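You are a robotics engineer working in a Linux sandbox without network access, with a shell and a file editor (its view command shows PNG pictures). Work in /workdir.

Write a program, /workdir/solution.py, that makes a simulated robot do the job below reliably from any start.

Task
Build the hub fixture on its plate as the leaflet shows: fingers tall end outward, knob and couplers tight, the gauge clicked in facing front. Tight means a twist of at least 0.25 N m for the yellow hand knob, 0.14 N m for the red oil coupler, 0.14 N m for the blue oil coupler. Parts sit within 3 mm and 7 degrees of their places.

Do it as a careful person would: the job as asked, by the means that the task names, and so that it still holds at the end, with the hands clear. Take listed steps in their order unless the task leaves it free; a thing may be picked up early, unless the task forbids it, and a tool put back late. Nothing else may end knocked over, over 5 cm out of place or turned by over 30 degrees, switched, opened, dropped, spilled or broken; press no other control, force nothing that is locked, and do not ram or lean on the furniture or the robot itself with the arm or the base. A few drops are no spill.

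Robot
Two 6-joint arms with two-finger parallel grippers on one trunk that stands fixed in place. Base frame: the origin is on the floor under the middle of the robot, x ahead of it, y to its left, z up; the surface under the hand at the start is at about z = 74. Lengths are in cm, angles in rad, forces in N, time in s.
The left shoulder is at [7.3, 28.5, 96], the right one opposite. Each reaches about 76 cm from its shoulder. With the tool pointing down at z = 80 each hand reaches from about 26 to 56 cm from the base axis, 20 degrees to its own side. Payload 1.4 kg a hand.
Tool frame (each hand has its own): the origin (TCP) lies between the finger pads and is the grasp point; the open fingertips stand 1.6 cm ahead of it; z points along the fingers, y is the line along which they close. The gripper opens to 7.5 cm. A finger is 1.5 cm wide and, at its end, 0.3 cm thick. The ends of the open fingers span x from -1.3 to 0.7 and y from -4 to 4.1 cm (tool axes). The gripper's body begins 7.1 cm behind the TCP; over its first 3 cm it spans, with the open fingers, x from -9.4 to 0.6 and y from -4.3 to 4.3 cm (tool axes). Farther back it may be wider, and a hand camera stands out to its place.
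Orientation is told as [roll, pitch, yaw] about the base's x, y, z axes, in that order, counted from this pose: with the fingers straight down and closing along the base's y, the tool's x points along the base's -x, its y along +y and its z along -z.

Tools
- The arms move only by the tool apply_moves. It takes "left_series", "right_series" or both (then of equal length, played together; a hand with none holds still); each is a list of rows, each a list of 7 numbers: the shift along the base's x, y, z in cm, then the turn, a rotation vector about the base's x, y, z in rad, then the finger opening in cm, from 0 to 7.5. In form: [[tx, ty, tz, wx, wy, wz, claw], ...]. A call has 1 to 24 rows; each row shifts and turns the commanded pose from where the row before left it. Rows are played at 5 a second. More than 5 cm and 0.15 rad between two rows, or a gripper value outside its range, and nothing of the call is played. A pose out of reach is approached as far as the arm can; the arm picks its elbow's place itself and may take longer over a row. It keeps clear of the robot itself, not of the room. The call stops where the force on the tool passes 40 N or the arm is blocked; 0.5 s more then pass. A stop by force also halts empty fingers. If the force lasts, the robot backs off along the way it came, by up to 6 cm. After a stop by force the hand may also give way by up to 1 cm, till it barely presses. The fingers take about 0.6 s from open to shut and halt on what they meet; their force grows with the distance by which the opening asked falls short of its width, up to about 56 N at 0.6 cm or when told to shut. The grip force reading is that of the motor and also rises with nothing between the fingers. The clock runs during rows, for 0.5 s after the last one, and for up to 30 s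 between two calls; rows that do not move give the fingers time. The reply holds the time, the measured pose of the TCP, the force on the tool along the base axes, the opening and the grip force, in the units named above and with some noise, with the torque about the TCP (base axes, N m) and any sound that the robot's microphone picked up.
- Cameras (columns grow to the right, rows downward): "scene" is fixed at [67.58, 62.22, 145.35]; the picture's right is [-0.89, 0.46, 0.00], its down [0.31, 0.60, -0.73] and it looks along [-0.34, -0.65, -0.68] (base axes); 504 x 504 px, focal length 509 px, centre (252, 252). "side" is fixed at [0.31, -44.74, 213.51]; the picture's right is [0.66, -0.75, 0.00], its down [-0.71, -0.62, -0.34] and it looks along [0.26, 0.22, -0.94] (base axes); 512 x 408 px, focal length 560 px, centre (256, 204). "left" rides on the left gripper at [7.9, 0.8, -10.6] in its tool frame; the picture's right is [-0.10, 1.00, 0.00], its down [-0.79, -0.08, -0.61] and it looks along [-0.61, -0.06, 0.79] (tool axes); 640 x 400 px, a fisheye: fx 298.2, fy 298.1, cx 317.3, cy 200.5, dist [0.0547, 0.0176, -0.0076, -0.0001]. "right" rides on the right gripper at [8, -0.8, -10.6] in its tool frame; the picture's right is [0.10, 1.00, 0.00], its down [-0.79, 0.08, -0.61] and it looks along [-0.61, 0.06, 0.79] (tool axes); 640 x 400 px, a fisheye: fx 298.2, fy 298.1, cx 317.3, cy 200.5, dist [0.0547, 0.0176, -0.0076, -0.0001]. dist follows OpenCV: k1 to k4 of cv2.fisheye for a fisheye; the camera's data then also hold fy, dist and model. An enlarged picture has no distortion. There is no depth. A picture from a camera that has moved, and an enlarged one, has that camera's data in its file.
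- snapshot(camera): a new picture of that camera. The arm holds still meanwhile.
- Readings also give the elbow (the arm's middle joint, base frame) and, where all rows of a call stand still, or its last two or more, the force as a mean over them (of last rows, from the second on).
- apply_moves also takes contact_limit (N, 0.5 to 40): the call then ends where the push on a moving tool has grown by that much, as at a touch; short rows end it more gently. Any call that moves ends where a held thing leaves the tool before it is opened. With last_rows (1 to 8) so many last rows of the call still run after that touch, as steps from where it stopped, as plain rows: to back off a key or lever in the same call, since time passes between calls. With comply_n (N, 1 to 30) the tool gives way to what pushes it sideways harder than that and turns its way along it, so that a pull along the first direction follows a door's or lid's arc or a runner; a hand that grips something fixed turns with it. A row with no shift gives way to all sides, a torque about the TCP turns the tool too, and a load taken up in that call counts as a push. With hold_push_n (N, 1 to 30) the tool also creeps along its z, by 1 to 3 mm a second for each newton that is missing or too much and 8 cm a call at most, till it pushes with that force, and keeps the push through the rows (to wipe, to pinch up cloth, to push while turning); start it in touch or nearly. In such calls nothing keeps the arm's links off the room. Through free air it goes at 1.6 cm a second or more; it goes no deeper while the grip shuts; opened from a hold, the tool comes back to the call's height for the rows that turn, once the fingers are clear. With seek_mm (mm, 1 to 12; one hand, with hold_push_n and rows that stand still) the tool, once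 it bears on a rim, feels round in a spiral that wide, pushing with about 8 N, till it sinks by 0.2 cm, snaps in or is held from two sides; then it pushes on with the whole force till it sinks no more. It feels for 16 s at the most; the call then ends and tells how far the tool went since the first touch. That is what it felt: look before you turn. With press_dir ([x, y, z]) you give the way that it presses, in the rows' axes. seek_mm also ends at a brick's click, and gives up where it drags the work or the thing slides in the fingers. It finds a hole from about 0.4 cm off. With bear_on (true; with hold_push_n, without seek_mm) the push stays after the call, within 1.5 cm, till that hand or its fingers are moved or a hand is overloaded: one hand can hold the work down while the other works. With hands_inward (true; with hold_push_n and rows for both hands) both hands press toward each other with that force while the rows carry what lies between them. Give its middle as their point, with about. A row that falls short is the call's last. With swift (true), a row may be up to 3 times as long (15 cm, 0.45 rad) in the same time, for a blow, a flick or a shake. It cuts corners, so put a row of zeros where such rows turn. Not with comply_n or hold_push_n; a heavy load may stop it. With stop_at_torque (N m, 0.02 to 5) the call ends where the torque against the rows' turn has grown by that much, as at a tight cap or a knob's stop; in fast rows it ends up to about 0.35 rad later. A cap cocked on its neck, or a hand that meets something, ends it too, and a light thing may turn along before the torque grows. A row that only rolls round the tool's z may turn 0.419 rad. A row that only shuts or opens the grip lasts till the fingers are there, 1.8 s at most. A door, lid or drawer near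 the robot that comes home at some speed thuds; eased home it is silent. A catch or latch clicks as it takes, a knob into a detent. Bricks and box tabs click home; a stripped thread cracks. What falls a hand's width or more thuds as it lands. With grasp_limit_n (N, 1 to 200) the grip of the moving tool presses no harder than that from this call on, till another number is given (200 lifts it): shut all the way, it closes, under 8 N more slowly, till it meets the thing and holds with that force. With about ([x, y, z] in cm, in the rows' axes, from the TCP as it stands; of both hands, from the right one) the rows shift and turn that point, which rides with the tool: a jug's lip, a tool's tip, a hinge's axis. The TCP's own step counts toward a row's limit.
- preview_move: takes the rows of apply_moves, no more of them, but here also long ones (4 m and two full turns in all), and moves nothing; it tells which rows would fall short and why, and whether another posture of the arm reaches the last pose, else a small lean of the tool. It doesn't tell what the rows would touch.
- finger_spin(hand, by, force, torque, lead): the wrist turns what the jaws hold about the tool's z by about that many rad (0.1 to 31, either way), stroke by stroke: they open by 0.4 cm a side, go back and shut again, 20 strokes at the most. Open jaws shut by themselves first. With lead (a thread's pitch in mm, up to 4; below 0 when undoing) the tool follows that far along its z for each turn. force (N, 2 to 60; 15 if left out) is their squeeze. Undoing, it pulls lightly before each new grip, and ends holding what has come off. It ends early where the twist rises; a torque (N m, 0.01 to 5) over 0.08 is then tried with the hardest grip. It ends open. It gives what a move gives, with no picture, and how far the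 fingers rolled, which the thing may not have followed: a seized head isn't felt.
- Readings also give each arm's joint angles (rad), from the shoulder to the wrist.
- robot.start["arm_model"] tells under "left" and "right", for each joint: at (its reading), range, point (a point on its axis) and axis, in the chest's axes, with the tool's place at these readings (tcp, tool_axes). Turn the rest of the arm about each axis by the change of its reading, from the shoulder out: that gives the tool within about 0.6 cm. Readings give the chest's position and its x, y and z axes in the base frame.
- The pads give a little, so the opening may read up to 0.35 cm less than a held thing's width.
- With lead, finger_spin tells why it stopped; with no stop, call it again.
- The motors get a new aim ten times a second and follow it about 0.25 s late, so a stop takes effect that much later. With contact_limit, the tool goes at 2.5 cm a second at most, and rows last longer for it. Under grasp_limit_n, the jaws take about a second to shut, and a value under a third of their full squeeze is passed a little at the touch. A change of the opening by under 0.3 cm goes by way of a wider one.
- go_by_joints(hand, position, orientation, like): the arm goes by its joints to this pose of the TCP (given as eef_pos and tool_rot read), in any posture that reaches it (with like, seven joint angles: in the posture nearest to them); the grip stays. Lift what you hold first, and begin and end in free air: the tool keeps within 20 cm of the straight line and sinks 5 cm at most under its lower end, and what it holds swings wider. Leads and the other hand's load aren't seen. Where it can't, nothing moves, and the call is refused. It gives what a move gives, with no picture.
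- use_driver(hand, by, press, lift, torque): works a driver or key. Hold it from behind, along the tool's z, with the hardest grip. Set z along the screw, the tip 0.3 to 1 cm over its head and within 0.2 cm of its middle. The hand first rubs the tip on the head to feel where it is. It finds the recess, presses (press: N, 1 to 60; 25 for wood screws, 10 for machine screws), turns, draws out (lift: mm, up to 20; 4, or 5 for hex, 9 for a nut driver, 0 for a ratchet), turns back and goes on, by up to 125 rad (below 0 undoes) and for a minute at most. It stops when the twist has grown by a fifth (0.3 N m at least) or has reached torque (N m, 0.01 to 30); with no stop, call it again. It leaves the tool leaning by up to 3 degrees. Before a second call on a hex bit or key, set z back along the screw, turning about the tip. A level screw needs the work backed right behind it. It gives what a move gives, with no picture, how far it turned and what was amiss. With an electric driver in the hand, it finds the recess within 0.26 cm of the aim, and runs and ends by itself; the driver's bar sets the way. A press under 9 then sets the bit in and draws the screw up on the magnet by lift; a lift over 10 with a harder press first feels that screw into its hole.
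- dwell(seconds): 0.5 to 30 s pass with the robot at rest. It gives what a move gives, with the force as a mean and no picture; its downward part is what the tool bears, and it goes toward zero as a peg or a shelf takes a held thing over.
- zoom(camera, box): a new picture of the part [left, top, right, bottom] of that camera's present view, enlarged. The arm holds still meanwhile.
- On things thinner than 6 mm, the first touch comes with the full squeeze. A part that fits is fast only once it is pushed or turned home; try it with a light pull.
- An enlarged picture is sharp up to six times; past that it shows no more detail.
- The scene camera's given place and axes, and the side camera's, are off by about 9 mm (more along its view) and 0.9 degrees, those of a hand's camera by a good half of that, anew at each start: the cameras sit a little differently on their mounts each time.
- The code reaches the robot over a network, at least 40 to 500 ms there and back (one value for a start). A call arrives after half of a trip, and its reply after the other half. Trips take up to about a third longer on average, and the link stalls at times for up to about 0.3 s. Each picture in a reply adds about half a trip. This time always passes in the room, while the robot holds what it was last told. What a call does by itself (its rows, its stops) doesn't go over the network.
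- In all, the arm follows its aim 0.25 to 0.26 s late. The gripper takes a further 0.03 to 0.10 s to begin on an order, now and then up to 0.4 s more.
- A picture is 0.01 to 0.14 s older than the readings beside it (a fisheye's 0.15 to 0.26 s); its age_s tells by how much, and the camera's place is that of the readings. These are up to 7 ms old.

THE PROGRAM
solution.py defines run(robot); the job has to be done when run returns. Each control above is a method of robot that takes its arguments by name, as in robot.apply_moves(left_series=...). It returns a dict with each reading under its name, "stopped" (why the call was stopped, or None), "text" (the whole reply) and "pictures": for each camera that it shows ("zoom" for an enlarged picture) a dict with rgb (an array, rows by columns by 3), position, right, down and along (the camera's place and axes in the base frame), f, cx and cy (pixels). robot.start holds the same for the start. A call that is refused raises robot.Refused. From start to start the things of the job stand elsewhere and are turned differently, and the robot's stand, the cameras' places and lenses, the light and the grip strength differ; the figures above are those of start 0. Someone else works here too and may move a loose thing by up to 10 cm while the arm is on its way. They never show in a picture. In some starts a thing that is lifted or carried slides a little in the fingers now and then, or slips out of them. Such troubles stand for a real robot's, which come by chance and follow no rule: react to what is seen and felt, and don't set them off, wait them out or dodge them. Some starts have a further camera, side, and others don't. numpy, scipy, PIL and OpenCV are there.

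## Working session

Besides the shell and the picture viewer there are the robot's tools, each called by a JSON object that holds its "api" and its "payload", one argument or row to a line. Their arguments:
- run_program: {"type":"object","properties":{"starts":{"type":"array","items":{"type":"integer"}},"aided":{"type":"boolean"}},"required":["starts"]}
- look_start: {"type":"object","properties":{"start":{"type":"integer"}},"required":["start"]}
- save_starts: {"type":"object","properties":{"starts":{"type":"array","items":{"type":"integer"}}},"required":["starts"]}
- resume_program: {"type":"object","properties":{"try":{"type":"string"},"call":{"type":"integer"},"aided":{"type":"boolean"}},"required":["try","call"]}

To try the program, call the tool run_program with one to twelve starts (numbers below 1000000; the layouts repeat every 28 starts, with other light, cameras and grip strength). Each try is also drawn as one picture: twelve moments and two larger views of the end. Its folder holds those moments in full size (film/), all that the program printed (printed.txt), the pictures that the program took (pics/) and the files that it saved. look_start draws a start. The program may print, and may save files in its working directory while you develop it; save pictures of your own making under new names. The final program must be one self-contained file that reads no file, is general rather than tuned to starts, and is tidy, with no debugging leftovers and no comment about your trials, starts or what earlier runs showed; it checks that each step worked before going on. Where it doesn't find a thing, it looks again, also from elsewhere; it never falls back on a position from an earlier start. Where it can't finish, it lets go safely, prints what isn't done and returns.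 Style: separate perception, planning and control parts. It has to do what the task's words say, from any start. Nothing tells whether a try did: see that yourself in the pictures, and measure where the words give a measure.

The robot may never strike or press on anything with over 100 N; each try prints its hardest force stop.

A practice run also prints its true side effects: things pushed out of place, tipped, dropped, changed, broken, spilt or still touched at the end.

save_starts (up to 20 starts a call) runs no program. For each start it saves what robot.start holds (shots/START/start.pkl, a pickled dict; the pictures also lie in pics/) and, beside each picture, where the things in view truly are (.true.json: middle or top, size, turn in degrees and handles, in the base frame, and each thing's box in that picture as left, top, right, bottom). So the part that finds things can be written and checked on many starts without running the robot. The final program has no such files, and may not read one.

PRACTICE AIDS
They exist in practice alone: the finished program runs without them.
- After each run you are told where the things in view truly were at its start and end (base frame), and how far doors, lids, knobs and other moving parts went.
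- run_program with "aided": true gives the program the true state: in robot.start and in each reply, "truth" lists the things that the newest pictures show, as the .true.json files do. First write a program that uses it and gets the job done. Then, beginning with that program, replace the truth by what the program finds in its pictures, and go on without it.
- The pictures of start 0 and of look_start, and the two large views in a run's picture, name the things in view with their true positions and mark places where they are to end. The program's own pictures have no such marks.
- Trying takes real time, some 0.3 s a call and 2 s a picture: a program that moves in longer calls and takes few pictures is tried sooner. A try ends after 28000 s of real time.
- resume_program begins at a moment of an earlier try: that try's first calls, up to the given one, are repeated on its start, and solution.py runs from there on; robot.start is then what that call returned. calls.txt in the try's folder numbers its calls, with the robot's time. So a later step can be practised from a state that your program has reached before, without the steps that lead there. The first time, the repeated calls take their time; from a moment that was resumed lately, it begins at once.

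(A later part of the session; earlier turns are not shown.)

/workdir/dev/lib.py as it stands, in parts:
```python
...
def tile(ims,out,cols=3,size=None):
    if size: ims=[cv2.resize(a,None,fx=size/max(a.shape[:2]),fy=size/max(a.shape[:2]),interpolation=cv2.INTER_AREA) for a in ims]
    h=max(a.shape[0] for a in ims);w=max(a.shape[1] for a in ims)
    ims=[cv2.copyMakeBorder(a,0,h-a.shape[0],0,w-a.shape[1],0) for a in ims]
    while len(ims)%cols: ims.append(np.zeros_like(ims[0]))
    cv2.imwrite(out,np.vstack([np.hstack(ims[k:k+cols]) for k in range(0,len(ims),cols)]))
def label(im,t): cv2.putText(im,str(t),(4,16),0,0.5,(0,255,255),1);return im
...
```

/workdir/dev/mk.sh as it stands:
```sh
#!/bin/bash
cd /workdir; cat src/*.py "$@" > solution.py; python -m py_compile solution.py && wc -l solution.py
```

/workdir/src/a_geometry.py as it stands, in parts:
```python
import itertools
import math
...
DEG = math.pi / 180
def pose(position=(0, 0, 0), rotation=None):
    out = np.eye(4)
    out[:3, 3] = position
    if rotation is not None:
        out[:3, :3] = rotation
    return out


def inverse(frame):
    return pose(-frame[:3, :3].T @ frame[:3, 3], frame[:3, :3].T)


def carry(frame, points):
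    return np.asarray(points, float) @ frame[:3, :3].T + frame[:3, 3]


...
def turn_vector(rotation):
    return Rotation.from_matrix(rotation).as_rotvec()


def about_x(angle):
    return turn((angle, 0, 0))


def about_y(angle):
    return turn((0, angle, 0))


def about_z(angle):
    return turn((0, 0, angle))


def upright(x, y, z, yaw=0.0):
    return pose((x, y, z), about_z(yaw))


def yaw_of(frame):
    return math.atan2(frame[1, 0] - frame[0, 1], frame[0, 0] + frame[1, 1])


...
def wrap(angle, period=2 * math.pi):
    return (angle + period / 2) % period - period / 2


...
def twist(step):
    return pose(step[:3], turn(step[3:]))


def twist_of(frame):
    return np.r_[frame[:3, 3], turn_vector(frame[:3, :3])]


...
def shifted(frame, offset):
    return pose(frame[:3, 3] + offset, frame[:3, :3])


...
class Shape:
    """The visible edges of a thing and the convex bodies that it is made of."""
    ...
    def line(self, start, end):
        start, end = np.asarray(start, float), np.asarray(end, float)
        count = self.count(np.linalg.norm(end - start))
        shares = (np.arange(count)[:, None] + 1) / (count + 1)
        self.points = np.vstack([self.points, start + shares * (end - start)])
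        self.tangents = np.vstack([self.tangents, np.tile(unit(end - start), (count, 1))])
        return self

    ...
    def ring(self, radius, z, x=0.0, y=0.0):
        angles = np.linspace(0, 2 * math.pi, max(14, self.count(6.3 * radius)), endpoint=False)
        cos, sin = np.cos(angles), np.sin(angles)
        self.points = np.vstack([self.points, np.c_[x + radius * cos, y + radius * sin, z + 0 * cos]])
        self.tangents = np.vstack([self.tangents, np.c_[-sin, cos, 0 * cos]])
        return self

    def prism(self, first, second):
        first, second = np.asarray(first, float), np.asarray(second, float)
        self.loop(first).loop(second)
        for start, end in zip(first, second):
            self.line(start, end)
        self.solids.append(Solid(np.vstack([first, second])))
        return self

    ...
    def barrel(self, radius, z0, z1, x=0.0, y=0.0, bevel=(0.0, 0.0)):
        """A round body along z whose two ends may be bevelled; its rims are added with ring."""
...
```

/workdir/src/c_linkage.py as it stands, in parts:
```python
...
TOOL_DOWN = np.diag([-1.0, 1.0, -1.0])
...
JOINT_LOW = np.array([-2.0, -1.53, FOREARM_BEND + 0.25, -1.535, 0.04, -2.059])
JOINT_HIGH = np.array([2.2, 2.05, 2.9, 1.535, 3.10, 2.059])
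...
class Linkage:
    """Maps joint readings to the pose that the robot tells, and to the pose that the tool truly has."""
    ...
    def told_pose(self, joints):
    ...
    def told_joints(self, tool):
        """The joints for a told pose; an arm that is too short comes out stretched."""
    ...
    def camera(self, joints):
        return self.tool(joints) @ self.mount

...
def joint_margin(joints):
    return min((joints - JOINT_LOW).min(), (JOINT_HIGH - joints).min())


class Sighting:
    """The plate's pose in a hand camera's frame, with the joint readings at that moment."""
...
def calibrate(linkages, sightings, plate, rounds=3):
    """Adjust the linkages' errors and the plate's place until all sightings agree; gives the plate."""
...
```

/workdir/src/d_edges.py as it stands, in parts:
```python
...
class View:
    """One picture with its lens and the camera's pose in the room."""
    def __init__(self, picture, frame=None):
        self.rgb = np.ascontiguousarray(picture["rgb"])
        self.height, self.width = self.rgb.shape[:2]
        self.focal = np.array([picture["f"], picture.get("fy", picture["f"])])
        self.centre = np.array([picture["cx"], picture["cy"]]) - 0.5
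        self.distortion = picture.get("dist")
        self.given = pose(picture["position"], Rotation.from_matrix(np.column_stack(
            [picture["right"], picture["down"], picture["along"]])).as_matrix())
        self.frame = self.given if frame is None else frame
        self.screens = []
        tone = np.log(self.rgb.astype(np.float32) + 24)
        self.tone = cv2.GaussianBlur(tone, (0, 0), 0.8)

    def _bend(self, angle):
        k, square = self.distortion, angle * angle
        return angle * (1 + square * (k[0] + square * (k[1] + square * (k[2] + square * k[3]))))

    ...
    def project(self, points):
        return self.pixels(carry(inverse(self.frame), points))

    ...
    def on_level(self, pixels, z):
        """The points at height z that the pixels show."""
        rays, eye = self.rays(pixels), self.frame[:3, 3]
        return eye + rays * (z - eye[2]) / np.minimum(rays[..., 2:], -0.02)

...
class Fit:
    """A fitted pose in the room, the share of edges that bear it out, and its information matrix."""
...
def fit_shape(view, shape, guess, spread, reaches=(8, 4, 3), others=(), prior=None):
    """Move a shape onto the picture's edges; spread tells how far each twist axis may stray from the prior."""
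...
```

{"api": "run_program", "payload": {
  "starts": [0],
  "aided": true
}}

```text
start 0: the program ran to its end; ended at 122 s after 141 calls; force stops 0; side effects: none; picture: runs/011_start0/film.png
truly, at the start (base frame, cm): steel dowel middle [28.8, 6.6, 75.4], turned -17.0 degrees; brass stop pin middle [45.6, -33.4, 75.8], turned -6.0 degrees; steel dowel middle [22.0, -18.0, 75.4], turned -93.0 degrees; brass stop pin middle [30.8, -23.5, 75.8], turned 180.0 degrees; grey fixture body middle [48.6, 5.1, 75.6], turned -166.0 degrees; rest finger middle [34.0, -31.8, 75.7], turned 1.0 degrees; rest finger middle [33.2, -36.9, 75.7], turned -18.0 degrees; rest finger middle [39.8, -36.3, 75.7], turned 3.0 degrees; rest finger middle [40.5, -43.6, 75.7], turned -32.0 degrees; rest finger middle [55.4, -23.9, 75.7], turned -10.0 degrees; rest finger middle [50.1, -37.9, 75.7], turned -26.0 degrees; rest finger middle [58.2, -37.8, 75.7], turned 16.0 degrees; rest finger middle [49.3, -47.5, 75.7], turned -27.0 degrees; red spring middle [33.0, 10.3, 75.1], turned 8.0 degrees; slotted collet middle [50.1, 30.3, 75.7], turned 132.0 degrees; black spreader cone middle [23.1, -9.5, 75.2], turned -97.0 degrees
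truly, at the end (base frame, cm): steel dowel middle [28.8, 6.6, 75.4], turned -17.0 degrees; brass stop pin middle [45.6, -33.4, 75.8], turned -6.0 degrees; steel dowel middle [22.0, -18.0, 75.4], turned -93.0 degrees; brass stop pin middle [30.8, -23.5, 75.8], turned 180.0 degrees; grey fixture body middle [48.6, 5.1, 75.6], turned -166.0 degrees; rest finger middle [34.0, -31.8, 75.7], turned 1.0 degrees; rest finger middle [33.2, -36.9, 75.7], turned -18.0 degrees; rest finger middle [39.8, -36.3, 75.7], turned 3.0 degrees; rest finger middle [40.5, -43.6, 75.7], turned -32.0 degrees; rest finger middle [55.4, -23.9, 75.7], turned -10.0 degrees; rest finger middle [50.1, -37.9, 75.7], turned -26.0 degrees; rest finger middle [58.2, -37.8, 75.7], turned 16.0 degrees; rest finger middle [49.3, -47.5, 75.7], turned -27.0 degrees; red spring middle [33.0, 10.3, 75.1], turned 8.0 degrees; slotted collet middle [50.1, 30.3, 75.7], turned 132.0 degrees; black spreader cone middle [23.1, -9.5, 75.2], turned -97.0 degrees
zero
       0    0    0    0    0    1    1    1
       0   -2   -2   -2   -2  -12  -12  -12
       0    0    0    0    0    7    5    5
tiny
       0    0    0    0    0    0    0    2    2    2    2    2
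       0    0    0    0   -2   -2   -2   -2   -2   -2   -2   -2
       0    0    0    0    2    2    2    2    2    2    2    2
y +-.01
       0    0    0    0    0    0    0    0    0    0    0    0
       0    0    0    0    0    0   -2   -2   -2   -2   -2   -2
       0    0    0    0    0    0    2    2    2    2    2    2
y .1
       0    0    0    0    0    2    2    2    2    2    2    2
       0    0    0   -3   -5   -5   -7   -5   -5   -5   -5   -5
       0    4    4    6    6    6    6    6    6    6    6    4
z -.1
       0    0    2    2    4    4    4    4    4    4    5    7    7    7    9    9
       0    0    7   15   21   22   24   24   28   28   45   52   57   57   77   78
       0   -2   -7  -13  -18  -18  -23  -23  -28  -28  -40  -46  -51  -51  -63  -65
z -.173
       0    0    0    2    2    2    3    3    3    3    3    5    5    5    5    7
       0    0   11   16   25   30   42   42   51   51   61   72   72   82   84   95
       0   -5  -16  -19  -28  -33  -42  -44  -54  -56  -66  -75  -75  -89  -91  -99
z +.2 in 4
       0    0   -2   -2   -2   -3   -3   -5   -5   -5   -7   -7   -9   -9  -10  -10
       0   -2   -9   -9  -20  -34  -42  -48  -51  -60  -70  -72  -89  -93 -102 -121
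       0    2    6   13   21   32   41   47   54   61   70   75   86   95  103  112
x -.024
       0    0    0    0    0    0    0    0    0    0    0    0    0    0    0   -4
       0    0    2    2    2    2    2    2    2    2   16   16   21   21   21   28
       0    0    0    0    0    0    0    0    0    0    0    0   -2   -2   -2   -5
pitch .001
       0    0    0    0    0   -2   -2   -2   -2   -2   -2   -2   -2   -3   -3   -3
       0    0    0    0    0   -9   -9  -11  -11  -11  -11  -11  -11  -13  -28  -35
       0    0    0    0    0   10   10    8    8    8    8    8    8   12   21   26
pitch -.004
       0    0    1    3    3  -16  -16  -16  -28  -28  -28  -49  -49  -49  -61  -61
       0   -1   16   35   35   74   74   74   93   93   93  130  130  130  147  147
       0    0  -12  -24  -24  -54  -54  -54  -71  -73  -73  -99  -99  -99 -116 -116
```

```bash
cd /workdir; cat > dev/e5.py <<'E'
def read_tool(l,k): return pose(l[k+'_eef_pos'],Rotation.from_euler('xyz',l[k+'_tool_rot']).as_matrix()@TOOL_DOWN)
def run(robot):
    k='right';L=Linkage(k,pose())
    T=read_tool(robot.start,k);d=(np.array([50.6,-30,86])-T[:3,3])/10
    robot.apply_moves(right_series=[[*map(float,d),0,0,0,7.5]]*10+[[0]*6+[7.5]]*2)
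    def series(tag,rows,n):
        out=[]
        for i in range(n):
            r=robot.apply_moves(right_series=[list(x)+[7.5] for x in rows(i)]);out.append(np.delete(r['right_joint angles'],2)[1:4]*1e3)
        out=np.array(out);print(tag,out[0])
        for j in range(3): print('   ',' '.join('%4d'%x for x in out[:,j]-out[0,j]))
    tri=lambda i,n:(1 if (i//n)%2==0 else -1)
    series('pitch -.002 x12 and back',lambda i:[[0,0,0,0,-0.002*tri(i,12),0]],30)
    series('x -.02 x15 and back',lambda i:[[-0.02*tri(i,15),0,0,0,0,0]],32)
    series('pitch with y wiggle',lambda i:[[0,0.6,0,0,-0.002*tri(i,12),0],[0,-0.6,0,0,0,0]],24)
    series('pitch with spin wiggle',lambda i:[[0,0,0,0,-0.002*tri(i,12),0],[0,0,0,0,0,0.03],[0,0,0,0,0,-0.03]],24)
E
dev/mk.sh dev/e5.py
```

```text
475 solution.py
```

{"api": "run_program", "payload": {
  "starts": [0],
  "aided": true
}}

```text
start 0: the program ran to its end; ended at 104 s after 111 calls; force stops 0; side effects: none; picture: runs/012_start0/film.png
truly, at the start (base frame, cm): steel dowel middle [28.8, 6.6, 75.4], turned -17.0 degrees; brass stop pin middle [45.6, -33.4, 75.8], turned -6.0 degrees; steel dowel middle [22.0, -18.0, 75.4], turned -93.0 degrees; brass stop pin middle [30.8, -23.5, 75.8], turned 180.0 degrees; grey fixture body middle [48.6, 5.1, 75.6], turned -166.0 degrees; rest finger middle [34.0, -31.8, 75.7], turned 1.0 degrees; rest finger middle [33.2, -36.9, 75.7], turned -18.0 degrees; rest finger middle [39.8, -36.3, 75.7], turned 3.0 degrees; rest finger middle [40.5, -43.6, 75.7], turned -32.0 degrees; rest finger middle [55.4, -23.9, 75.7], turned -10.0 degrees; rest finger middle [50.1, -37.9, 75.7], turned -26.0 degrees; rest finger middle [58.2, -37.8, 75.7], turned 16.0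 degrees; rest finger middle [49.3, -47.5, 75.7], turned -27.0 degrees; red spring middle [33.0, 10.3, 75.1], turned 8.0 degrees; slotted collet middle [50.1, 30.3, 75.7], turned 132.0 degrees; black spreader cone middle [23.1, -9.5, 75.2], turned -97.0 degrees
truly, at the end (base frame, cm): steel dowel middle [28.8, 6.6, 75.4], turned -17.0 degrees; brass stop pin middle [45.6, -33.4, 75.8], turned -6.0 degrees; steel dowel middle [22.0, -18.0, 75.4], turned -93.0 degrees; brass stop pin middle [30.8, -23.5, 75.8], turned 180.0 degrees; grey fixture body middle [48.6, 5.1, 75.6], turned -166.0 degrees; rest finger middle [34.0, -31.8, 75.7], turned 1.0 degrees; rest finger middle [33.2, -36.9, 75.7], turned -18.0 degrees; rest finger middle [39.8, -36.3, 75.7], turned 3.0 degrees; rest finger middle [40.5, -43.6, 75.7], turned -32.0 degrees; rest finger middle [55.4, -23.9, 75.7], turned -10.0 degrees; rest finger middle [50.1, -37.9, 75.7], turned -26.0 degrees; rest finger middle [58.2, -37.8, 75.7], turned 16.0 degrees; rest finger middle [49.3, -47.5, 75.7], turned -27.0 degrees; red spring middle [33.0, 10.3, 75.1], turned 8.0 degrees; slotted collet middle [50.1, 30.3, 75.7], turned 132.0 degrees; black spreader cone middle [23.1, -9.5, 75.2], turned -97.0 degrees
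pitch -.002 x12 and back [ 944.  906. 1271.]
       0    0    0    2    2    2    2    2    2    2    2    2    2    2    2    2    2    0    2    2    0    0    0    0    2    2    2    4    4    4
       0    0   -2    3    5    5    5    5   28   28   28   28   28   29   29   29   29   28   28   28    9    3    3    3   -2   -4   -4   -5   -5   -5
       0    0    0   -7   -7   -7   -7   -7  -23  -23  -23  -23  -23  -23  -23  -23  -23  -16  -16  -16   -4   -4   -4   -4    1    0    1    0    0    0
x -.02 x15 and back [ 948.  901. 1271.]
       0    0    0    0    0    0    0    0    0    0    1    1    1   -2   -2   -2   -2   -2   -2   -2   -4   -4   -4   -4   -4   -4   -4   -4   -4   -4   -4   -4
       0    0    0    5    5    7    7   15   15   24   29   36   36   43   43   45   45   45   45   45   41   41   41   41   41   41   36   36   36   34   34   34
       0    0    0    0    0    0    0   -2   -2   -9  -13  -16  -16  -18  -18  -18  -18  -20  -20  -20  -18  -20  -20  -20  -20  -20  -18  -20  -20  -20  -20  -20
pitch with y wiggle [ 944.  934. 1253.]
       0    0    0    0    0    0    0   -2   -2   -3   -9  -10  -10  -12  -12  -12  -12  -12  -12  -14  -14  -10  -10  -10
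       0    0   -2    1    7    8    8   12   15   21   28   33   38   40   38   22   22   22   21   17   12   -7   -9   -9
       0   -2   -3   -5   -9   -9   -9  -14  -16  -19  -26  -31  -35  -33  -33  -23  -23  -23  -23  -16  -14    0    2    2
pitch with spin wiggle [ 934.  934. 1253.]
       0    0    0    1    0    0    1    0   -2   -2   -4   -7   -7   -7   -9   -7   -9   -7   -7   -7   -7   -5   -4   -4
       0    3    3   10   10    8   19   24   31   35   36   42   43   42   36   36   29   10   14   14    7    1   -2   -4
       0   -3   -3   -9  -10  -14  -23  -24  -28  -31  -40  -42  -38  -37  -35  -33  -24  -12  -19  -16  -10   -3   -2    2
```

```bash
cd /workdir; cat > w/t.py <<'E'
exec(open('dev/multi.py').read())
ims=[]
for i in (0,6,19,21):
    s=pickle.load(open(f'shots/{i}/start.pkl','rb'))
    for k in ('scene','side'):
        if k in s['pictures']: ims.append(label(s['pictures'][k]['rgb'][...,::-1].copy(),f'{i} {k}'))
print(len(ims));tile(ims[:6],'w/a.png',3,640)
P=pickle.load(open('w/plates.pkl','rb'));print(type(P));
for k in (P if isinstance(P,dict) else range(len(P))): print(k,P[k] if np.size(P[k])<9 else (P[k][:3,3],round(yaw_of(P[k])/DEG,1)),end='; ')
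E
python w/t.py
```

```text
8
<class 'dict'>
0 [ 43.744 -13.099   0.676]; 2 [47.059 -6.309 -0.041]; 4 [53.246  3.328  0.389]; 5 [53.45   2.731 -0.052]; 7 [46.261 -2.369 -0.95 ]; 8 [ 53.229 -10.738  -0.351]; 9 [58.271 -9.416  0.712]; 11 [ 53.669 -15.66   -0.649]; 13 [57.221  8.45  -0.408]; 14 [48.902 -4.7   -0.574]; 15 [ 54.201 -16.391  -0.769]; 17 [ 42.618 -15.351  -0.213]; 18 [47.873 -2.961  0.398]; 19 [57.686 -1.693 -0.357]; 20 [ 52.997 -16.943  -0.196]; 22 [ 43.04  -20.691   0.187]; 24 [51.409 -4.55   0.173]; 25 [52.976 -6.574  0.23 ]; 26 [ 53.739 -20.557  -0.144]; 27 [52.901 -5.674 -0.044]; 
```

View /workdir/w/a.png

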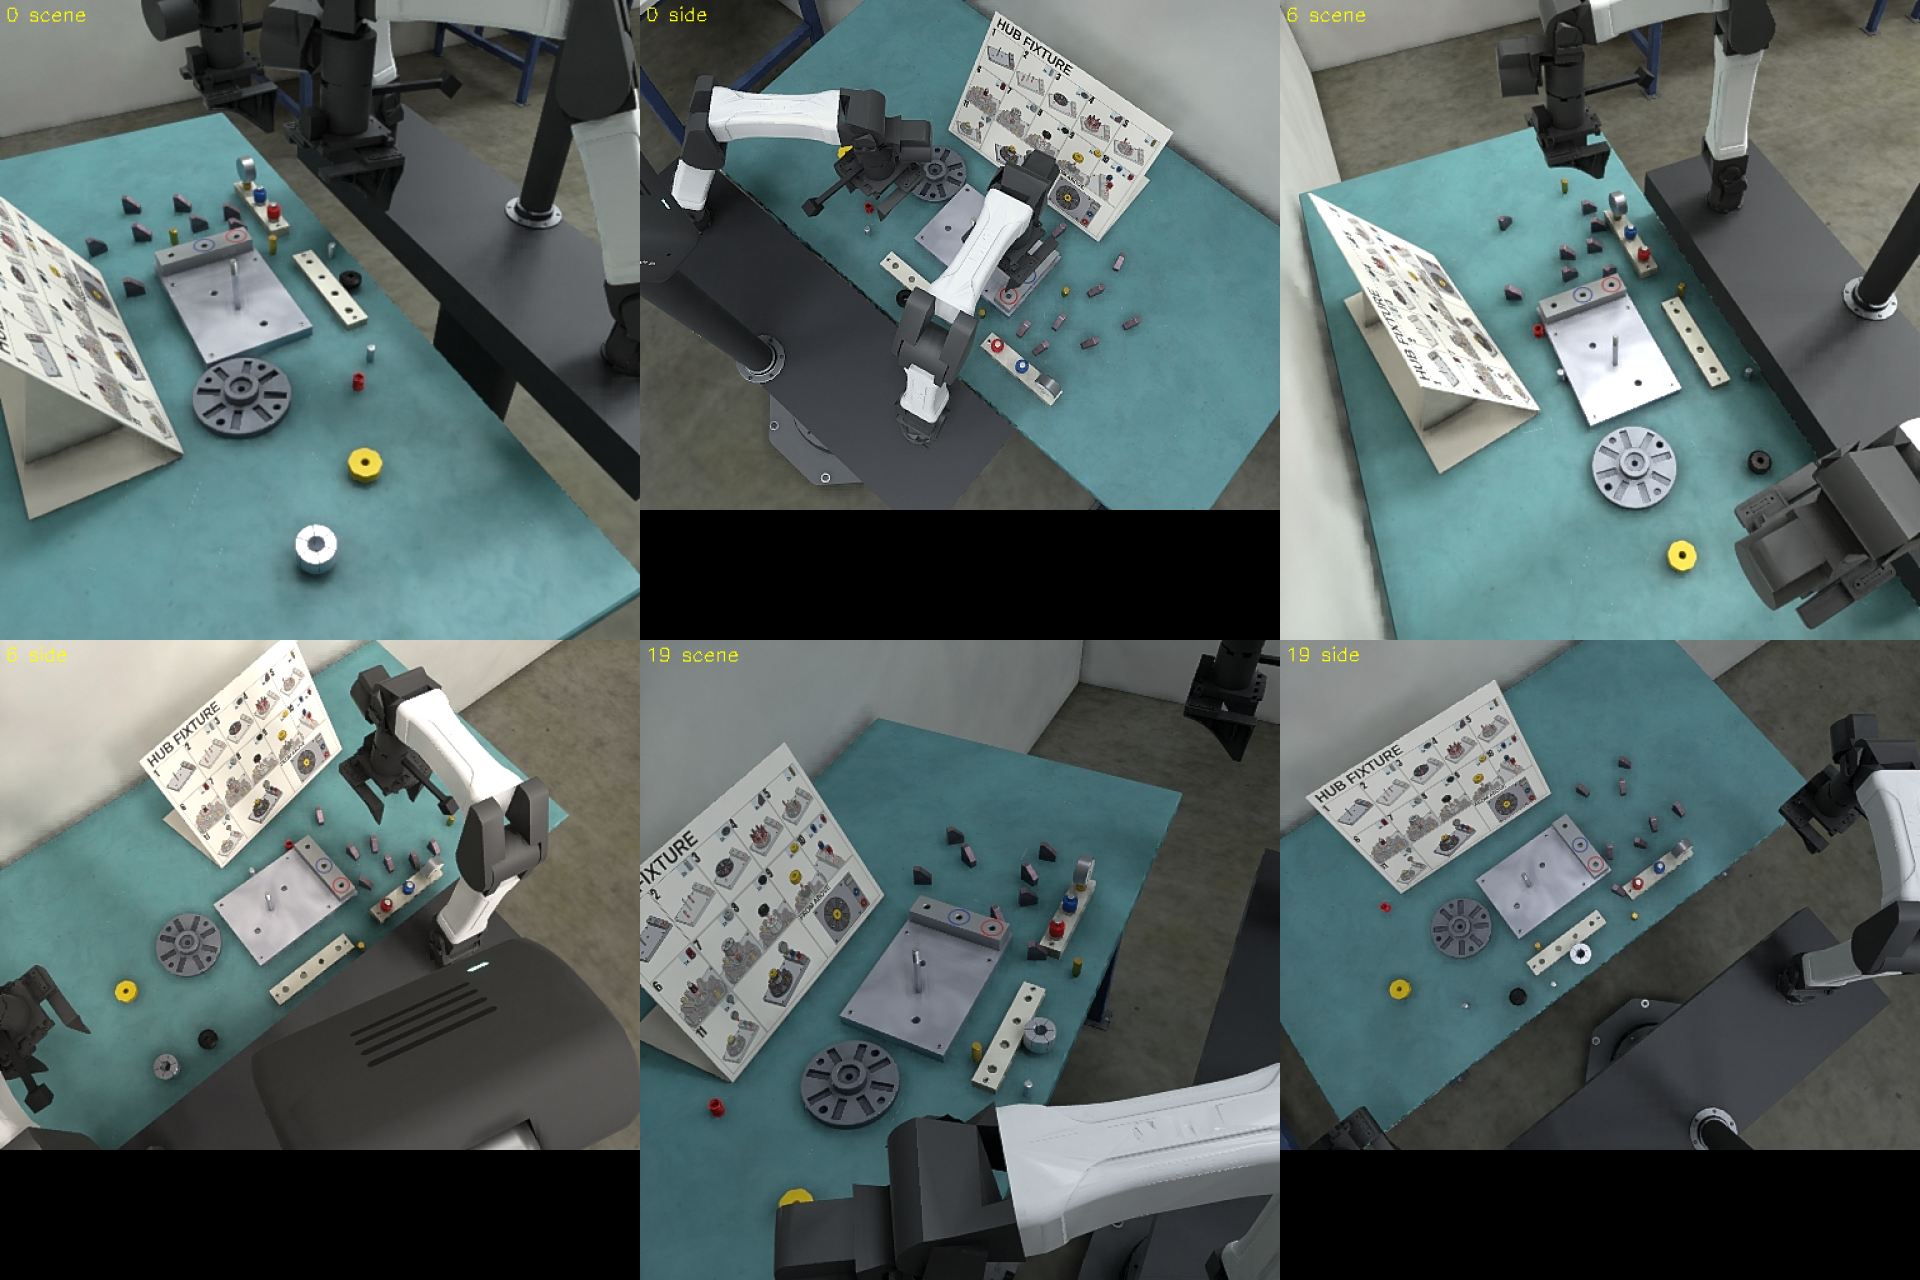

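```bash
cd /workdir; cat > src/b_models.py <<'E'
# =============================================================================
# Models: the hand, the fixture and its parts
# =============================================================================

TABLE_Z = 74.0
PLATE_THICKNESS = 1.6
OPEN = 7.5


def finger_outline(gap):
    """The edges of both fingers that stand out against the background in the hand's camera."""
    shape = Shape(0.17)
    for sign in (1, -1):
        tip, knee, root, inner_tip, heel, back = (np.array([x, sign * (y + gap / 2), z]) for x, y, z in (
            (0.532, 0.268, 1.642), (0.508, 0.78, -1.127), (0.573, 2.46, -5.267),
            (0.321, 0.015, 1.806), (-1.29, -0.021, 0.844), (-4.426, 0.18, -2.721)))
        for start, end in ((tip, knee), (knee, root), (inner_tip, heel), (heel, back), (tip, inner_tip)):
            shape.line(0.92 * start + 0.08 * end, 0.08 * start + 0.92 * end)
    return shape


@functools.lru_cache(maxsize=64)
def hand_shape(gap, mirror):
    """Fingers, gripper body, wrist and camera in the tool frame."""
    shape = Shape(0.3)
    sections = [(1.8, 0.1, 0.5, 0.27), (0.84, -1.3, 0.55, 0.43), (-1.13, -3.05, 0.55, 0.8),
                (-2.72, -4.45, 0.57, 1.45), (-5.27, -8.0, 0.6, 2.46), (-7.1, -9.4, 0.6, 2.5)]
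    for sign in (1, -1):
        loops = [[(back, sign * gap / 2, z), (front, sign * gap / 2, z), (front, sign * (gap / 2 + thick), z),
                  (back, sign * (gap / 2 + thick), z)] for z, back, front, thick in sections]
        for lower, upper in zip(loops, loops[1:]):
            shape.prism(lower, upper)
        shape.spacing = 0.3
    shape.spacing = 0.8
    shape.box(-9.4, 0.9, -5.0, 5.0, -10.1, -6.6).box(-8.6, -0.2, -4.2, 4.2, -24.0, -10.1)
    return shape


@functools.lru_cache(maxsize=2)
def camera_shape(mirror):
    shape = Shape(0.8).box(7.0, 11.2, -0.8 * mirror - 1.7, -0.8 * mirror + 1.7, -14.0, -9.4)
    return shape.box(0, 8, -1.7, 1.7, -16.0, -11.5)


DOWEL_HOLES = [(2.105, -5.081), (-2.105, 5.081)]
PORTS = {"red coupler": (-5.8, -14.5), "blue coupler": (0.0, -14.5), "gauge": (5.8, -14.5)}
MANIFOLD_HEIGHT, STUD_HEIGHT = 2.5, 9.4


def plate_shape():
    """The origin is the foot of the stud, x points away from the robot."""
    shape = Shape(0.5).box(-8.5, 8.5, -17, 9, -PLATE_THICKNESS, 0).box(-8, 8, -16.5, -12.5, 0, MANIFOLD_HEIGHT)
    shape.barrel(0.49, 0, STUD_HEIGHT).ring(0.39, STUD_HEIGHT)
    for x, y in DOWEL_HOLES:
        shape.ring(0.62, 0, x, y)
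    for x, y in itertools.product((-7.3, 7.3), (-10, 7.8)):
        shape.ring(0.42, 0.14, x, y).ring(0.19, 0.14, x, y)
    for name, (x, y) in PORTS.items():
        for radius in (0.51,) if name == "gauge" else (0.52, 1.5, 1.8):
            shape.ring(radius, MANIFOLD_HEIGHT, x, y)
    return shape


PLATE = plate_shape()


E
sed -i 's/^import itertools/import functools\nimport itertools/' src/a_geometry.py
cat > src/g_arm.py <<'E'
# =============================================================================
# Control: one arm with its gripper and camera
# =============================================================================

FRICTION_LAG = np.array([0.005, 0.013, 0.007, 0.006, 0.006, 0.005])


def told_tool(reply, side):
    rotation = Rotation.from_euler("xyz", reply[side + "_tool_rot"]).as_matrix() @ TOOL_DOWN
    return pose(reply[side + "_eef_pos"], rotation)


class Arm:
    """Moves an arm along joint paths, leading each joint by the lag that its friction causes."""

    def __init__(self, robot, side):
        self.robot, self.side = robot, side
        told_camera = View(robot.start["pictures"][side]).given
        self.linkage = Linkage(side, inverse(told_tool(robot.start, side)) @ told_camera)
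        self._read(robot.start)
        self.command, self.opening = self.joints.copy(), OPEN
        self.sag, self.heading = np.zeros(6), np.zeros(6)

    def _read(self, reply):
        self.reply = reply
        self.joints = self.linkage.told_joints(told_tool(reply, self.side))
        self.gap = reply[self.side + "_finger_gap"]

    @property
    def tool(self):
        return self.linkage.tool(self.joints)

    def play(self, commands, **options):
        """Send joint commands as rows; gives the reason if the robot stopped short."""
        rows, aims, last = [], [], self.linkage.told_pose(self.command)
        for start, end in zip([self.command] + list(commands), commands):
            step = twist_of(inverse(last) @ self.linkage.told_pose(end))
            count = math.ceil(max(np.linalg.norm(step[:3]) / 4.5, np.linalg.norm(step[3:]) / 0.135, 1e-9))
            for share in np.arange(1, count + 1) / count:
                aims.append(start + share * (end - start))
                aim = self.linkage.told_pose(aims[-1])
                rows.append([*(aim - last)[:3, 3].tolist(), *turn_vector(aim[:3, :3] @ last[:3, :3].T).tolist(),
                             float(self.opening)])
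                last = aim
        for first in range(0, len(rows), 24):
            self._read(self.robot.apply_moves(**{self.side + "_series": rows[first:first + 24]}, **options))
            self.command = aims[min(first + 24, len(rows)) - 1]
            if self.reply["stopped"]:
                self.command, self.sag, self.heading = self.joints.copy(), np.zeros(6), np.zeros(6)
                return self.reply["stopped"]
        return None

    def follow(self, path, rest=1, free=True, **options):
        """Go through the joint readings of the path; in free air the sag is learnt on the way."""
        commands, last = [], self.joints
        for joints in path:
            self.heading = np.where(np.abs(joints - last) > 0.001, np.sign(joints - last), self.heading)
            commands.append(np.clip(joints + self.sag + FRICTION_LAG * self.heading,
                                    JOINT_LOW - (0, 0, 0.1, 0, 0, 0), JOINT_HIGH))
            last = joints
        stopped = self.play(commands + commands[-1:] * rest, **options)
        if free and not stopped:
            self.sag += 0.6 * np.clip(last - self.joints, -0.03, 0.03)
        return stopped

    def look(self, point=None, width=10.0):
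        """A picture of the hand's camera, enlarged to about this width around the point if one is given."""
        if point is None:
            picture = self.robot.snapshot(camera=self.side)["pictures"][self.side]
        else:
            whole = View(self.robot.start["pictures"][self.side], self.linkage.camera(self.joints))
            size = np.array([whole.width, whole.height])
            half = 0.5 * width * whole.focal[0] / np.linalg.norm(point - whole.frame[:3, 3])
            half = int(np.clip(half, 40, size.min() / 2))
            centre = np.clip(whole.project(point), half, size - half).astype(int)
            box = [*(centre - half).tolist(), *(centre + half).tolist()]
            picture = self.robot.zoom(camera=self.side, box=box)["pictures"]["zoom"]
        view = View(picture)
        view.linkage, view.gap = self.linkage, self.gap
        view.joints = self.linkage.told_joints(view.given @ inverse(self.linkage.told_mount))
        view.locate()
        return view


E
python - <<'E'
s=open('/workdir/src/d_edges.py').read()
s=s.replace("""        self.screens = []
""","""        self.linkage, self.joints, self.gap, self.screens = None, None, OPEN, []
""").replace("""    def _bend(self""","""    def locate(self):
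        \"\"\"Take a hand camera's pose, and the hand's place in its picture, from the arm's calibration.\"\"\"
        self.frame = self.linkage.camera(self.joints)
        self.screens = [(hand_shape(round(self.gap, 1), self.linkage.mirror), inverse(self.linkage.mount))]

    def _bend(self""")
open('/workdir/src/d_edges.py','w').write(s)
E
cat > dev/e6.py <<'E'
import pickle,time
def blobs(mask,amin=12):
    n,lab,st,c=cv2.connectedComponentsWithStats(mask.astype(np.uint8));return [c[i] for i in range(1,n) if st[i,4]>=amin]
def find_plate(v):
    r,g,b=np.moveaxis(v.rgb.astype(float)+8,2,0);best=Fit(None)
    for a in blobs((r>1.7*g)&(r>1.6*b)):
        for c in blobs((b>1.7*r)&(b>1.25*g)):
            A,C=v.on_level(np.array([a,c]),78.1);d=C-A
            if not 4.3<np.linalg.norm(d)<7.5: continue
            yaw=math.atan2(d[1],d[0])
            if abs(yaw)>0.8: continue
            f=fit_shape(v,PLATE,upright(*C,yaw)@pose((0,14.5,-2.5)),[2,2,2,.08,.08,.1],(24,16,8,4,3))
            if f.support*f.count>best.support*best.count: best=f
    return best
def tool_pose(p,yaw,tilt=0,roll=0): return pose(p,about_z(yaw)@about_y(-tilt)@about_x(roll)@TOOL_DOWN)
def goq(a,q,rest=2):
    n=max(2,int(np.abs(q-a.joints).max()/0.1));return a.follow([a.joints+(q-a.joints)*(i+1)/n for i in range(n)],rest=rest)
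def aimed(a,target,dist,azim,elev,row):
    # camera at given direction from the target, which shows at the given angle above the optical axis
    eye=target+dist*np.array([-math.cos(elev)*math.cos(azim),-math.cos(elev)*math.sin(azim),math.sin(elev)])
    T=tool_pose((0,0,0),azim,math.pi/2-elev+row-37.6*DEG);return shifted(T,eye-carry(T,a.linkage.mount[:3,3]))
def run(robot):
    t0=time.time();log=[];arms={k:Arm(robot,k) for k in('right','left')};rng=np.random.default_rng(0)
    def shot(a,tag,*args):
        v=a.look(*args);log.append((tag,v));return v
    park=np.array([-0.7,0.1,1.5,1.2,1.57,0])
    for a in arms.values(): goq(a,park)
    plate=None;S=[];Ls=[a.linkage for a in arms.values()]
    for a in arms.values():
        L=a.linkage;m=L.mirror
        for yaw,r,tilt in ((-0.5,30,0.15),(-0.35,42,0.3),(0.0,28,0.0),(0.0,42,0.3),(0.45,30,0.1),(0.45,42,0.3),(0.85,34,0.1),(0.8,44,0.3)):
            T=tool_pose(L.shoulder+(r*math.cos(yaw),m*r*math.sin(yaw),-2),m*yaw*0.7,tilt);q=L.joints(T);assert joint_margin(q)>0,(yaw,r,q)
            goq(a,q);v=shot(a,'survey')
            if yaw==0 and r==28:
                z=shot(a,'hand',carry(a.tool,(0,0,-0.5)),14)
                f=fit_shape(z,finger_outline(a.gap),a.tool,[.6,.6,.6,.008,.008,.008],(40,24,16,8,4,3));
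                z.screens=[];f=fit_shape(z,finger_outline(a.gap),a.tool,[.6,.6,.6,.008,.008,.008],(40,24,16,8,4,3))
                M=inverse(f.frame)@z.frame;L.mount_seen=twist_of(inverse(L.told_mount)@M)
                J=np.stack([twist_of(M@twist(-1e-4*e)@inverse(M))/1e-4 for e in np.eye(6)],1);L.mount_information=J.T@f.information@J*0.3
                print(a.side,'hand',f.support,f.count,L.mount_seen.round(3),np.sqrt(np.diag(np.linalg.inv(L.mount_information+1e-3*np.eye(6)))).round(3))
            f=find_plate(v)
            if f.support>0.6 and f.count>150:
                S.append(Sighting(L,v.joints,inverse(v.frame)@f.frame,f.information))
                if plate is None: plate=upright(*f.frame[:2,3],75.6,yaw_of(f.frame))
                plate=calibrate(Ls,S,plate)
        n=0;mid=carry(plate,(0,-4,0))
        for tries in range(3000):
            if n==8: break
            az=math.atan2(*(mid-L.shoulder)[1::-1])+rng.uniform(-1.8,1.8)
            T=aimed(a,mid,rng.uniform(24,34),az,rng.uniform(45,85)*DEG,rng.uniform(12,20)*DEG)@pose(rotation=about_x(rng.uniform(-.2,.2)));q=L.joints(T)
            if joint_margin(q)<0.1 or T[2,3]<90 or carry(inverse(plate)@T,[(-9,0,-7),(11,0,-12),(0,0,0)])[:,0].max()>14: continue
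            goq(a,q);v=shot(a,'cal');n+=1
            f=max([fit_shape(v,PLATE,plate,[1,1,1,.03,.03,.03],(16,8,4,3)),find_plate(v)],key=lambda f:f.support*f.count)
            if f.support>0.55: S.append(Sighting(L,v.joints,inverse(v.frame)@f.frame,f.information));plate=calibrate(Ls,S,plate,2)
            print(round(f.support,2),end=' ')
        print(len(S),plate[:3,3],L.errors.round(3))
        goq(a,park)
    tr=robot.start['truth'];get=lambda n:[np.array(t['centre']) for t in tr if n in t['name']]
    targets=[('body',get('body')[0],17),('collet',get('collet')[0],7),('cone',get('cone')[0],6),('spring',get('spring')[0],5),('dowel',get('dowel')[0],5),('pin',get('pin')[0],6),('finger',max(get('finger'),key=lambda p:-p[1]),6),('knob',np.array([41,21.5,75]),9),
        ('rack',carry(plate,(-15.5,-26,2)),12),('gauge',carry(plate,(-15.5,-32.5,4)),12),('rack2',carry(plate,(-14,-2,0)),24),('ports',carry(plate,(0,-14.5,2.5)),18),('hole',carry(plate,(-2.1,5.1,0)),4),('stud',carry(plate,(0,0,8)),6)]
    cur=None
    for name,p,w in targets:
        a=arms['left' if p[1]>-8 else 'right'];L=a.linkage
        if cur is not None and cur is not a: goq(cur,park)
        cur=a;used=[]
        for elev in (80,55,55,32,32):
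            for tries in range(500):
                az=rng.uniform(-3,3);T=aimed(a,p,max(20,w*1.2)+(elev<40)*8,az,elev*DEG,17*DEG);q=L.joints(T);pts=carry(T,[(-9,0,-7),(11,0,-12),(0,0,1.8)])
                if joint_margin(q)<0.1 or pts[:,2].min()<(87 if abs(T[1,3]+5)<25 else 83) or carry(inverse(plate),pts)[:,0].max()>14 or any(abs(wrap(az-u))<0.9*(1-tries/500) for u in used): continue
                up=lambda q:q-[0,0.2,0,0,0,0]
                goq(a,up(a.joints),0);goq(a,up(q),0);goq(a,q);shot(a,name,p,w*1.2);used.append(az);break
            else: print('no',name,elev,end=';')
        goq(a,a.joints-[0,0.2,0,0,0,0],0)
    for tag,v in log: v.tone=None;v.screens=[];v.side='right' if v.linkage.mirror>0 else 'left';v.linkage=None
    pickle.dump(dict(views=[(t,v.__dict__) for t,v in log],links={k:a.linkage.__dict__ for k,a in arms.items()},plate=plate,truth=tr),open('log.pkl','wb'));print('real',time.time()-t0)
E
python - <<'E'
s=open('/workdir/dev/e6.py').read()
s=s.replace("(0,0,1.8)])\n                if joint_margin(q)<0.1 or pts[:,2].min()<(87 if abs(T[1,3]+5)<25 else 83)","(0,0,1.8)])\n                if joint_margin(q)<0.1 or pts[:,2].min()<(87 if np.hypot(*(pts[:,:2]-plate[:2,3]).T).min()<12 else 84.5)")
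open('/workdir/dev/e6.py','w').write(s)
E
dev/mk.sh dev/e6.py
```

```text
690 solution.py
```

{"api": "run_program", "payload": {
  "starts": [0],
  "aided": true
}}

```text
start 0: the program crashed; ended at 267 s after 160 calls; force stops 0; side effects: none; picture: runs/013_start0/film.png
truly, at the start (base frame, cm): steel dowel middle [28.8, 6.6, 75.4], turned -17.0 degrees; brass stop pin middle [45.6, -33.4, 75.8], turned -6.0 degrees; steel dowel middle [22.0, -18.0, 75.4], turned -93.0 degrees; brass stop pin middle [30.8, -23.5, 75.8], turned 180.0 degrees; grey fixture body middle [48.6, 5.1, 75.6], turned -166.0 degrees; rest finger middle [34.0, -31.8, 75.7], turned 1.0 degrees; rest finger middle [33.2, -36.9, 75.7], turned -18.0 degrees; rest finger middle [39.8, -36.3, 75.7], turned 3.0 degrees; rest finger middle [40.5, -43.6, 75.7], turned -32.0 degrees; rest finger middle [55.4, -23.9, 75.7], turned -10.0 degrees; rest finger middle [50.1, -37.9, 75.7], turned -26.0 degrees; rest finger middle [58.2, -37.8, 75.7], turned 16.0 degrees; rest finger middle [49.3, -47.5, 75.7], turned -27.0 degrees; red spring middle [33.0, 10.3, 75.1], turned 8.0 degrees; slotted collet middle [50.1, 30.3, 75.7], turned 132.0 degrees; black spreader cone middle [23.1, -9.5, 75.2], turned -97.0 degrees
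truly, at the end (base frame, cm): steel dowel middle [28.8, 6.6, 75.4], turned -17.0 degrees; brass stop pin middle [45.6, -33.4, 75.8], turned -6.0 degrees; steel dowel middle [22.0, -18.0, 75.4], turned -93.0 degrees; brass stop pin middle [30.8, -23.5, 75.8], turned 180.0 degrees; grey fixture body middle [48.6, 5.1, 75.6], turned -166.0 degrees; rest finger middle [34.0, -31.8, 75.7], turned 1.0 degrees; rest finger middle [33.2, -36.9, 75.7], turned -18.0 degrees; rest finger middle [39.8, -36.3, 75.7], turned 3.0 degrees; rest finger middle [40.5, -43.6, 75.7], turned -32.0 degrees; rest finger middle [55.4, -23.9, 75.7], turned -10.0 degrees; rest finger middle [50.1, -37.9, 75.7], turned -26.0 degrees; rest finger middle [58.2, -37.8, 75.7], turned 16.0 degrees; rest finger middle [49.3, -47.5, 75.7], turned -27.0 degrees; red spring middle [33.0, 10.3, 75.1], turned 8.0 degrees; slotted collet middle [50.1, 30.3, 75.7], turned 132.0 degrees; black spreader cone middle [23.1, -9.5, 75.2], turned -97.0 degrees
right hand 0.9857142857142858 140 [ 0.072  0.114 -0.661 -0.001 -0.005 -0.001] [0.237 0.087 0.058 0.007 0.014 0.007]
0.86 0.9 0.91 0.87 0.89 0.81 0.84 0.88 12 [ 41.12877356 -11.33681119  75.6       ] [-0.     0.002  0.01   0.055  0.022  0.032  0.     0.004 -0.003 -0.003
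 -0.003  0.    -0.003 -0.003 -0.    -0.    -0.929  0.002 -0.016 -0.
  0.099  0.137 -0.722 -0.001 -0.006 -0.001]
left hand 0.9565217391304348 138 [ 0.12  -0.133 -0.007  0.    -0.005 -0.003] [0.224 0.08  0.056 0.007 0.014 0.007]
0.71 0.88 0.86 0.85 0.87 0.85 0.83 0.84 20 [ 41.50609491 -11.70097841  75.6       ] [ 0.035  0.003  0.003 -0.005  0.037 -0.044 -0.003  0.    -0.002  0.002
 -0.004 -0.001  0.     0.003 -0.116 -0.086 -0.43   0.004 -0.006 -0.
  0.108 -0.089 -0.011  0.005 -0.005 -0.004]
no body 80;no body 55;no body 55;no collet 80;no collet 55;no collet 55;no cone 80;no cone 55;no cone 55;no spring 80;no spring 55;no spring 55;no dowel 80;no dowel 55;no dowel 55;no pin 80;no pin 55;no pin 55;no finger 80;no finger 55;no finger 55;no knob 80;no knob 55;no knob 55;no rack 80;no rack 55;no rack 55;Traceback (most recent call last):
  File "<frozen runpy>", line 203, in _run_module_as_main
  File "<frozen runpy>", line 88, in _run_code
  File "solution.py", line 686, in run
    goq(a,up(a.joints),0);goq(a,up(q),0);goq(a,q);shot(a,name,p,w*1.2);used.append(az);break
                                         ~~~^^^^^
  File "solution.py", line 632, in goq
    n=max(2,int(np.abs(q-a.joints).max()/0.1));return a.follow([a.joints+(q-a.joints)*(i+1)/n for i in range(n)],rest=rest)
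                                                      ~~~~~~~~^^^^^^^^^^^^^^^^^^^^^^^^^^^^^^^^^^^^^^^^^^^^^^^^^^^^^^^^^^^^^
  File "solution.py", line 592, in follow
    stopped = self.play(commands + commands[-1:] * rest, **options)
  File "solution.py", line 577, in play
    self._read(self.robot.apply_moves(**{self.side + "_series": rows[first:first + 24]}, **options))
               ~~~~~~~~~~~~~~~~~~~~~~^^^^^^^^^^^^^^^^^^^^^^^^^^^^^^^^^^^^^^^^^^^^^^^^^^^^^^^^^^^^^^
           ~~~~~~~~~~~~^^
Refused: row 1 steps farther than a row can; nothing moved
```

```bash
cd /workdir; python - <<'E'
s=open('src/g_arm.py').read()
a=s.index("    def play(self");b=s.index("        for first in range(0, len(rows), 24):")
s=s[:a]+'''    def _rows(self, start, end):
        """The fewest even steps between two joint commands that rows can take."""
        for count in itertools.count(1):
            aims = np.linspace(start, end, count + 1)
            tools = [self.linkage.told_pose(aim) for aim in aims]
            steps = np.array([np.r_[(after - before)[:3, 3], turn_vector(after[:3, :3] @ before[:3, :3].T)]
                              for before, after in zip(tools, tools[1:])])
            if (np.linalg.norm(steps.reshape(-1, 2, 3), axis=2) < (4.9, 0.148)).all():
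                return [step + [float(self.opening)] for step in steps.tolist()], list(aims[1:])

    def play(self, commands, **options):
        """Send joint commands as rows; gives the reason if the robot stopped short."""
        pieces = [self._rows(start, end) for start, end in zip([self.command] + list(commands), commands)]
        rows, aims = (sum(lists, []) for lists in zip(*pieces))
'''+s[b:]
open('src/g_arm.py','w').write(s)
s=open('dev/e6.py').read()
s=s.replace("max(20,w*1.2)+(elev<40)*8","rng.uniform(22,29)")
open('dev/e6.py','w').write(s)
E
dev/mk.sh dev/e6.py
```

```text
692 solution.py
```

{"api": "run_program", "payload": {
  "starts": [0],
  "aided": true
}}

```text
start 0: the program ran to its end; ended at 646 s after 399 calls; force stops 1, the hardest at 40 N; side effects: none; picture: runs/014_start0/film.png
truly, at the start (base frame, cm): steel dowel middle [28.8, 6.6, 75.4], turned -17.0 degrees; brass stop pin middle [45.6, -33.4, 75.8], turned -6.0 degrees; steel dowel middle [22.0, -18.0, 75.4], turned -93.0 degrees; brass stop pin middle [30.8, -23.5, 75.8], turned 180.0 degrees; grey fixture body middle [48.6, 5.1, 75.6], turned -166.0 degrees; rest finger middle [34.0, -31.8, 75.7], turned 1.0 degrees; rest finger middle [33.2, -36.9, 75.7], turned -18.0 degrees; rest finger middle [39.8, -36.3, 75.7], turned 3.0 degrees; rest finger middle [40.5, -43.6, 75.7], turned -32.0 degrees; rest finger middle [55.4, -23.9, 75.7], turned -10.0 degrees; rest finger middle [50.1, -37.9, 75.7], turned -26.0 degrees; rest finger middle [58.2, -37.8, 75.7], turned 16.0 degrees; rest finger middle [49.3, -47.5, 75.7], turned -27.0 degrees; red spring middle [33.0, 10.3, 75.1], turned 8.0 degrees; slotted collet middle [50.1, 30.3, 75.7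], turned 132.0 degrees; black spreader cone middle [23.1, -9.5, 75.2], turned -97.0 degrees
truly, at the end (base frame, cm): steel dowel middle [28.8, 6.6, 75.4], turned -17.0 degrees; brass stop pin middle [45.6, -33.4, 75.8], turned -6.0 degrees; steel dowel middle [22.0, -18.0, 75.4], turned -93.0 degrees; brass stop pin middle [30.8, -23.5, 75.8], turned 180.0 degrees; grey fixture body middle [48.6, 5.1, 75.6], turned -166.0 degrees; rest finger middle [34.0, -31.8, 75.7], turned 1.0 degrees; rest finger middle [33.2, -36.9, 75.7], turned -18.0 degrees; rest finger middle [39.8, -36.3, 75.7], turned 3.0 degrees; rest finger middle [40.5, -43.6, 75.7], turned -32.0 degrees; rest finger middle [55.4, -23.9, 75.7], turned -10.0 degrees; rest finger middle [50.1, -37.9, 75.7], turned -26.0 degrees; rest finger middle [58.2, -37.8, 75.7], turned 16.0 degrees; rest finger middle [49.3, -47.5, 75.7], turned -27.0 degrees; red spring middle [33.0, 10.3, 75.1], turned 8.0 degrees; slotted collet middle [50.1, 30.3, 75.7], turned 132.0 degrees; black spreader cone middle [23.1, -9.5, 75.2], turned -97.0 degrees
right hand 0.9857142857142858 140 [ 0.078  0.11  -0.661 -0.002 -0.005 -0.001] [0.236 0.087 0.058 0.007 0.014 0.007]
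0.86 0.9 0.9 0.87 0.88 0.82 0.86 0.88 12 [ 41.14226002 -11.32873821  75.6       ] [-0.     0.004  0.006  0.059  0.023  0.03  -0.002  0.003 -0.002 -0.007
 -0.004 -0.    -0.002 -0.003  0.    -0.    -0.999  0.003 -0.017 -0.
  0.095  0.133 -0.73  -0.001 -0.006 -0.001]
left hand 0.9710144927536232 138 [ 0.121 -0.129 -0.006  0.001 -0.005 -0.003] [0.222 0.08  0.056 0.007 0.014 0.007]
0.85 0.88 0.87 0.85 0.87 0.86 0.84 0.84 20 [ 41.46818699 -11.65556436  75.6       ] [ 0.037  0.001  0.005 -0.006  0.039 -0.04  -0.004  0.003 -0.001 -0.001
 -0.005 -0.001  0.     0.003 -0.115 -0.039 -0.393  0.003 -0.004 -0.
  0.09  -0.092 -0.012  0.004 -0.003 -0.004]
real 396.5598797798157
```

```bash
cd /workdir; cat >> dev/lib.py <<'E'
def load_log(path):
    d=pickle.load(open(path,'rb'));Ls={}
    for k,x in d['links'].items(): L=Linkage.__new__(Linkage);L.__dict__.update(x);Ls[k]=L
    V=[]
    for t,x in d['views']:
        v=View.__new__(View);v.__dict__.update(x);v.linkage=Ls[v.side];v.locate();v.tag=t
        v.tone=cv2.GaussianBlur(np.log(v.rgb.astype(np.float32)+24),(0,0),0.8);V.append(v)
    d['V']=V;d['L']=Ls;return d
E
cat > w/t.py <<'E'
exec(open('dev/multi.py').read())
d=load_log('runs/014_start0/log.pkl');V=d['V']
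def T(tags,out): tile([label(v.rgb[...,::-1].copy(),f'{i} {v.tag}') for i,v in enumerate(V) if v.tag in tags],out,5,400)
T(('body','collet','cone','spring','dowel'),'w/a.png');T(('pin','finger','knob','rack','gauge'),'w/b.png')
E
python w/t.py; grep -n -i "stop" runs/014_start0/calls.txt | head; head -3 runs/014_start0/calls.txt | cut -c1-300
```

```text
1 2.8 s apply_moves
2 6.8 s apply_moves
3 8.6 s apply_moves
```

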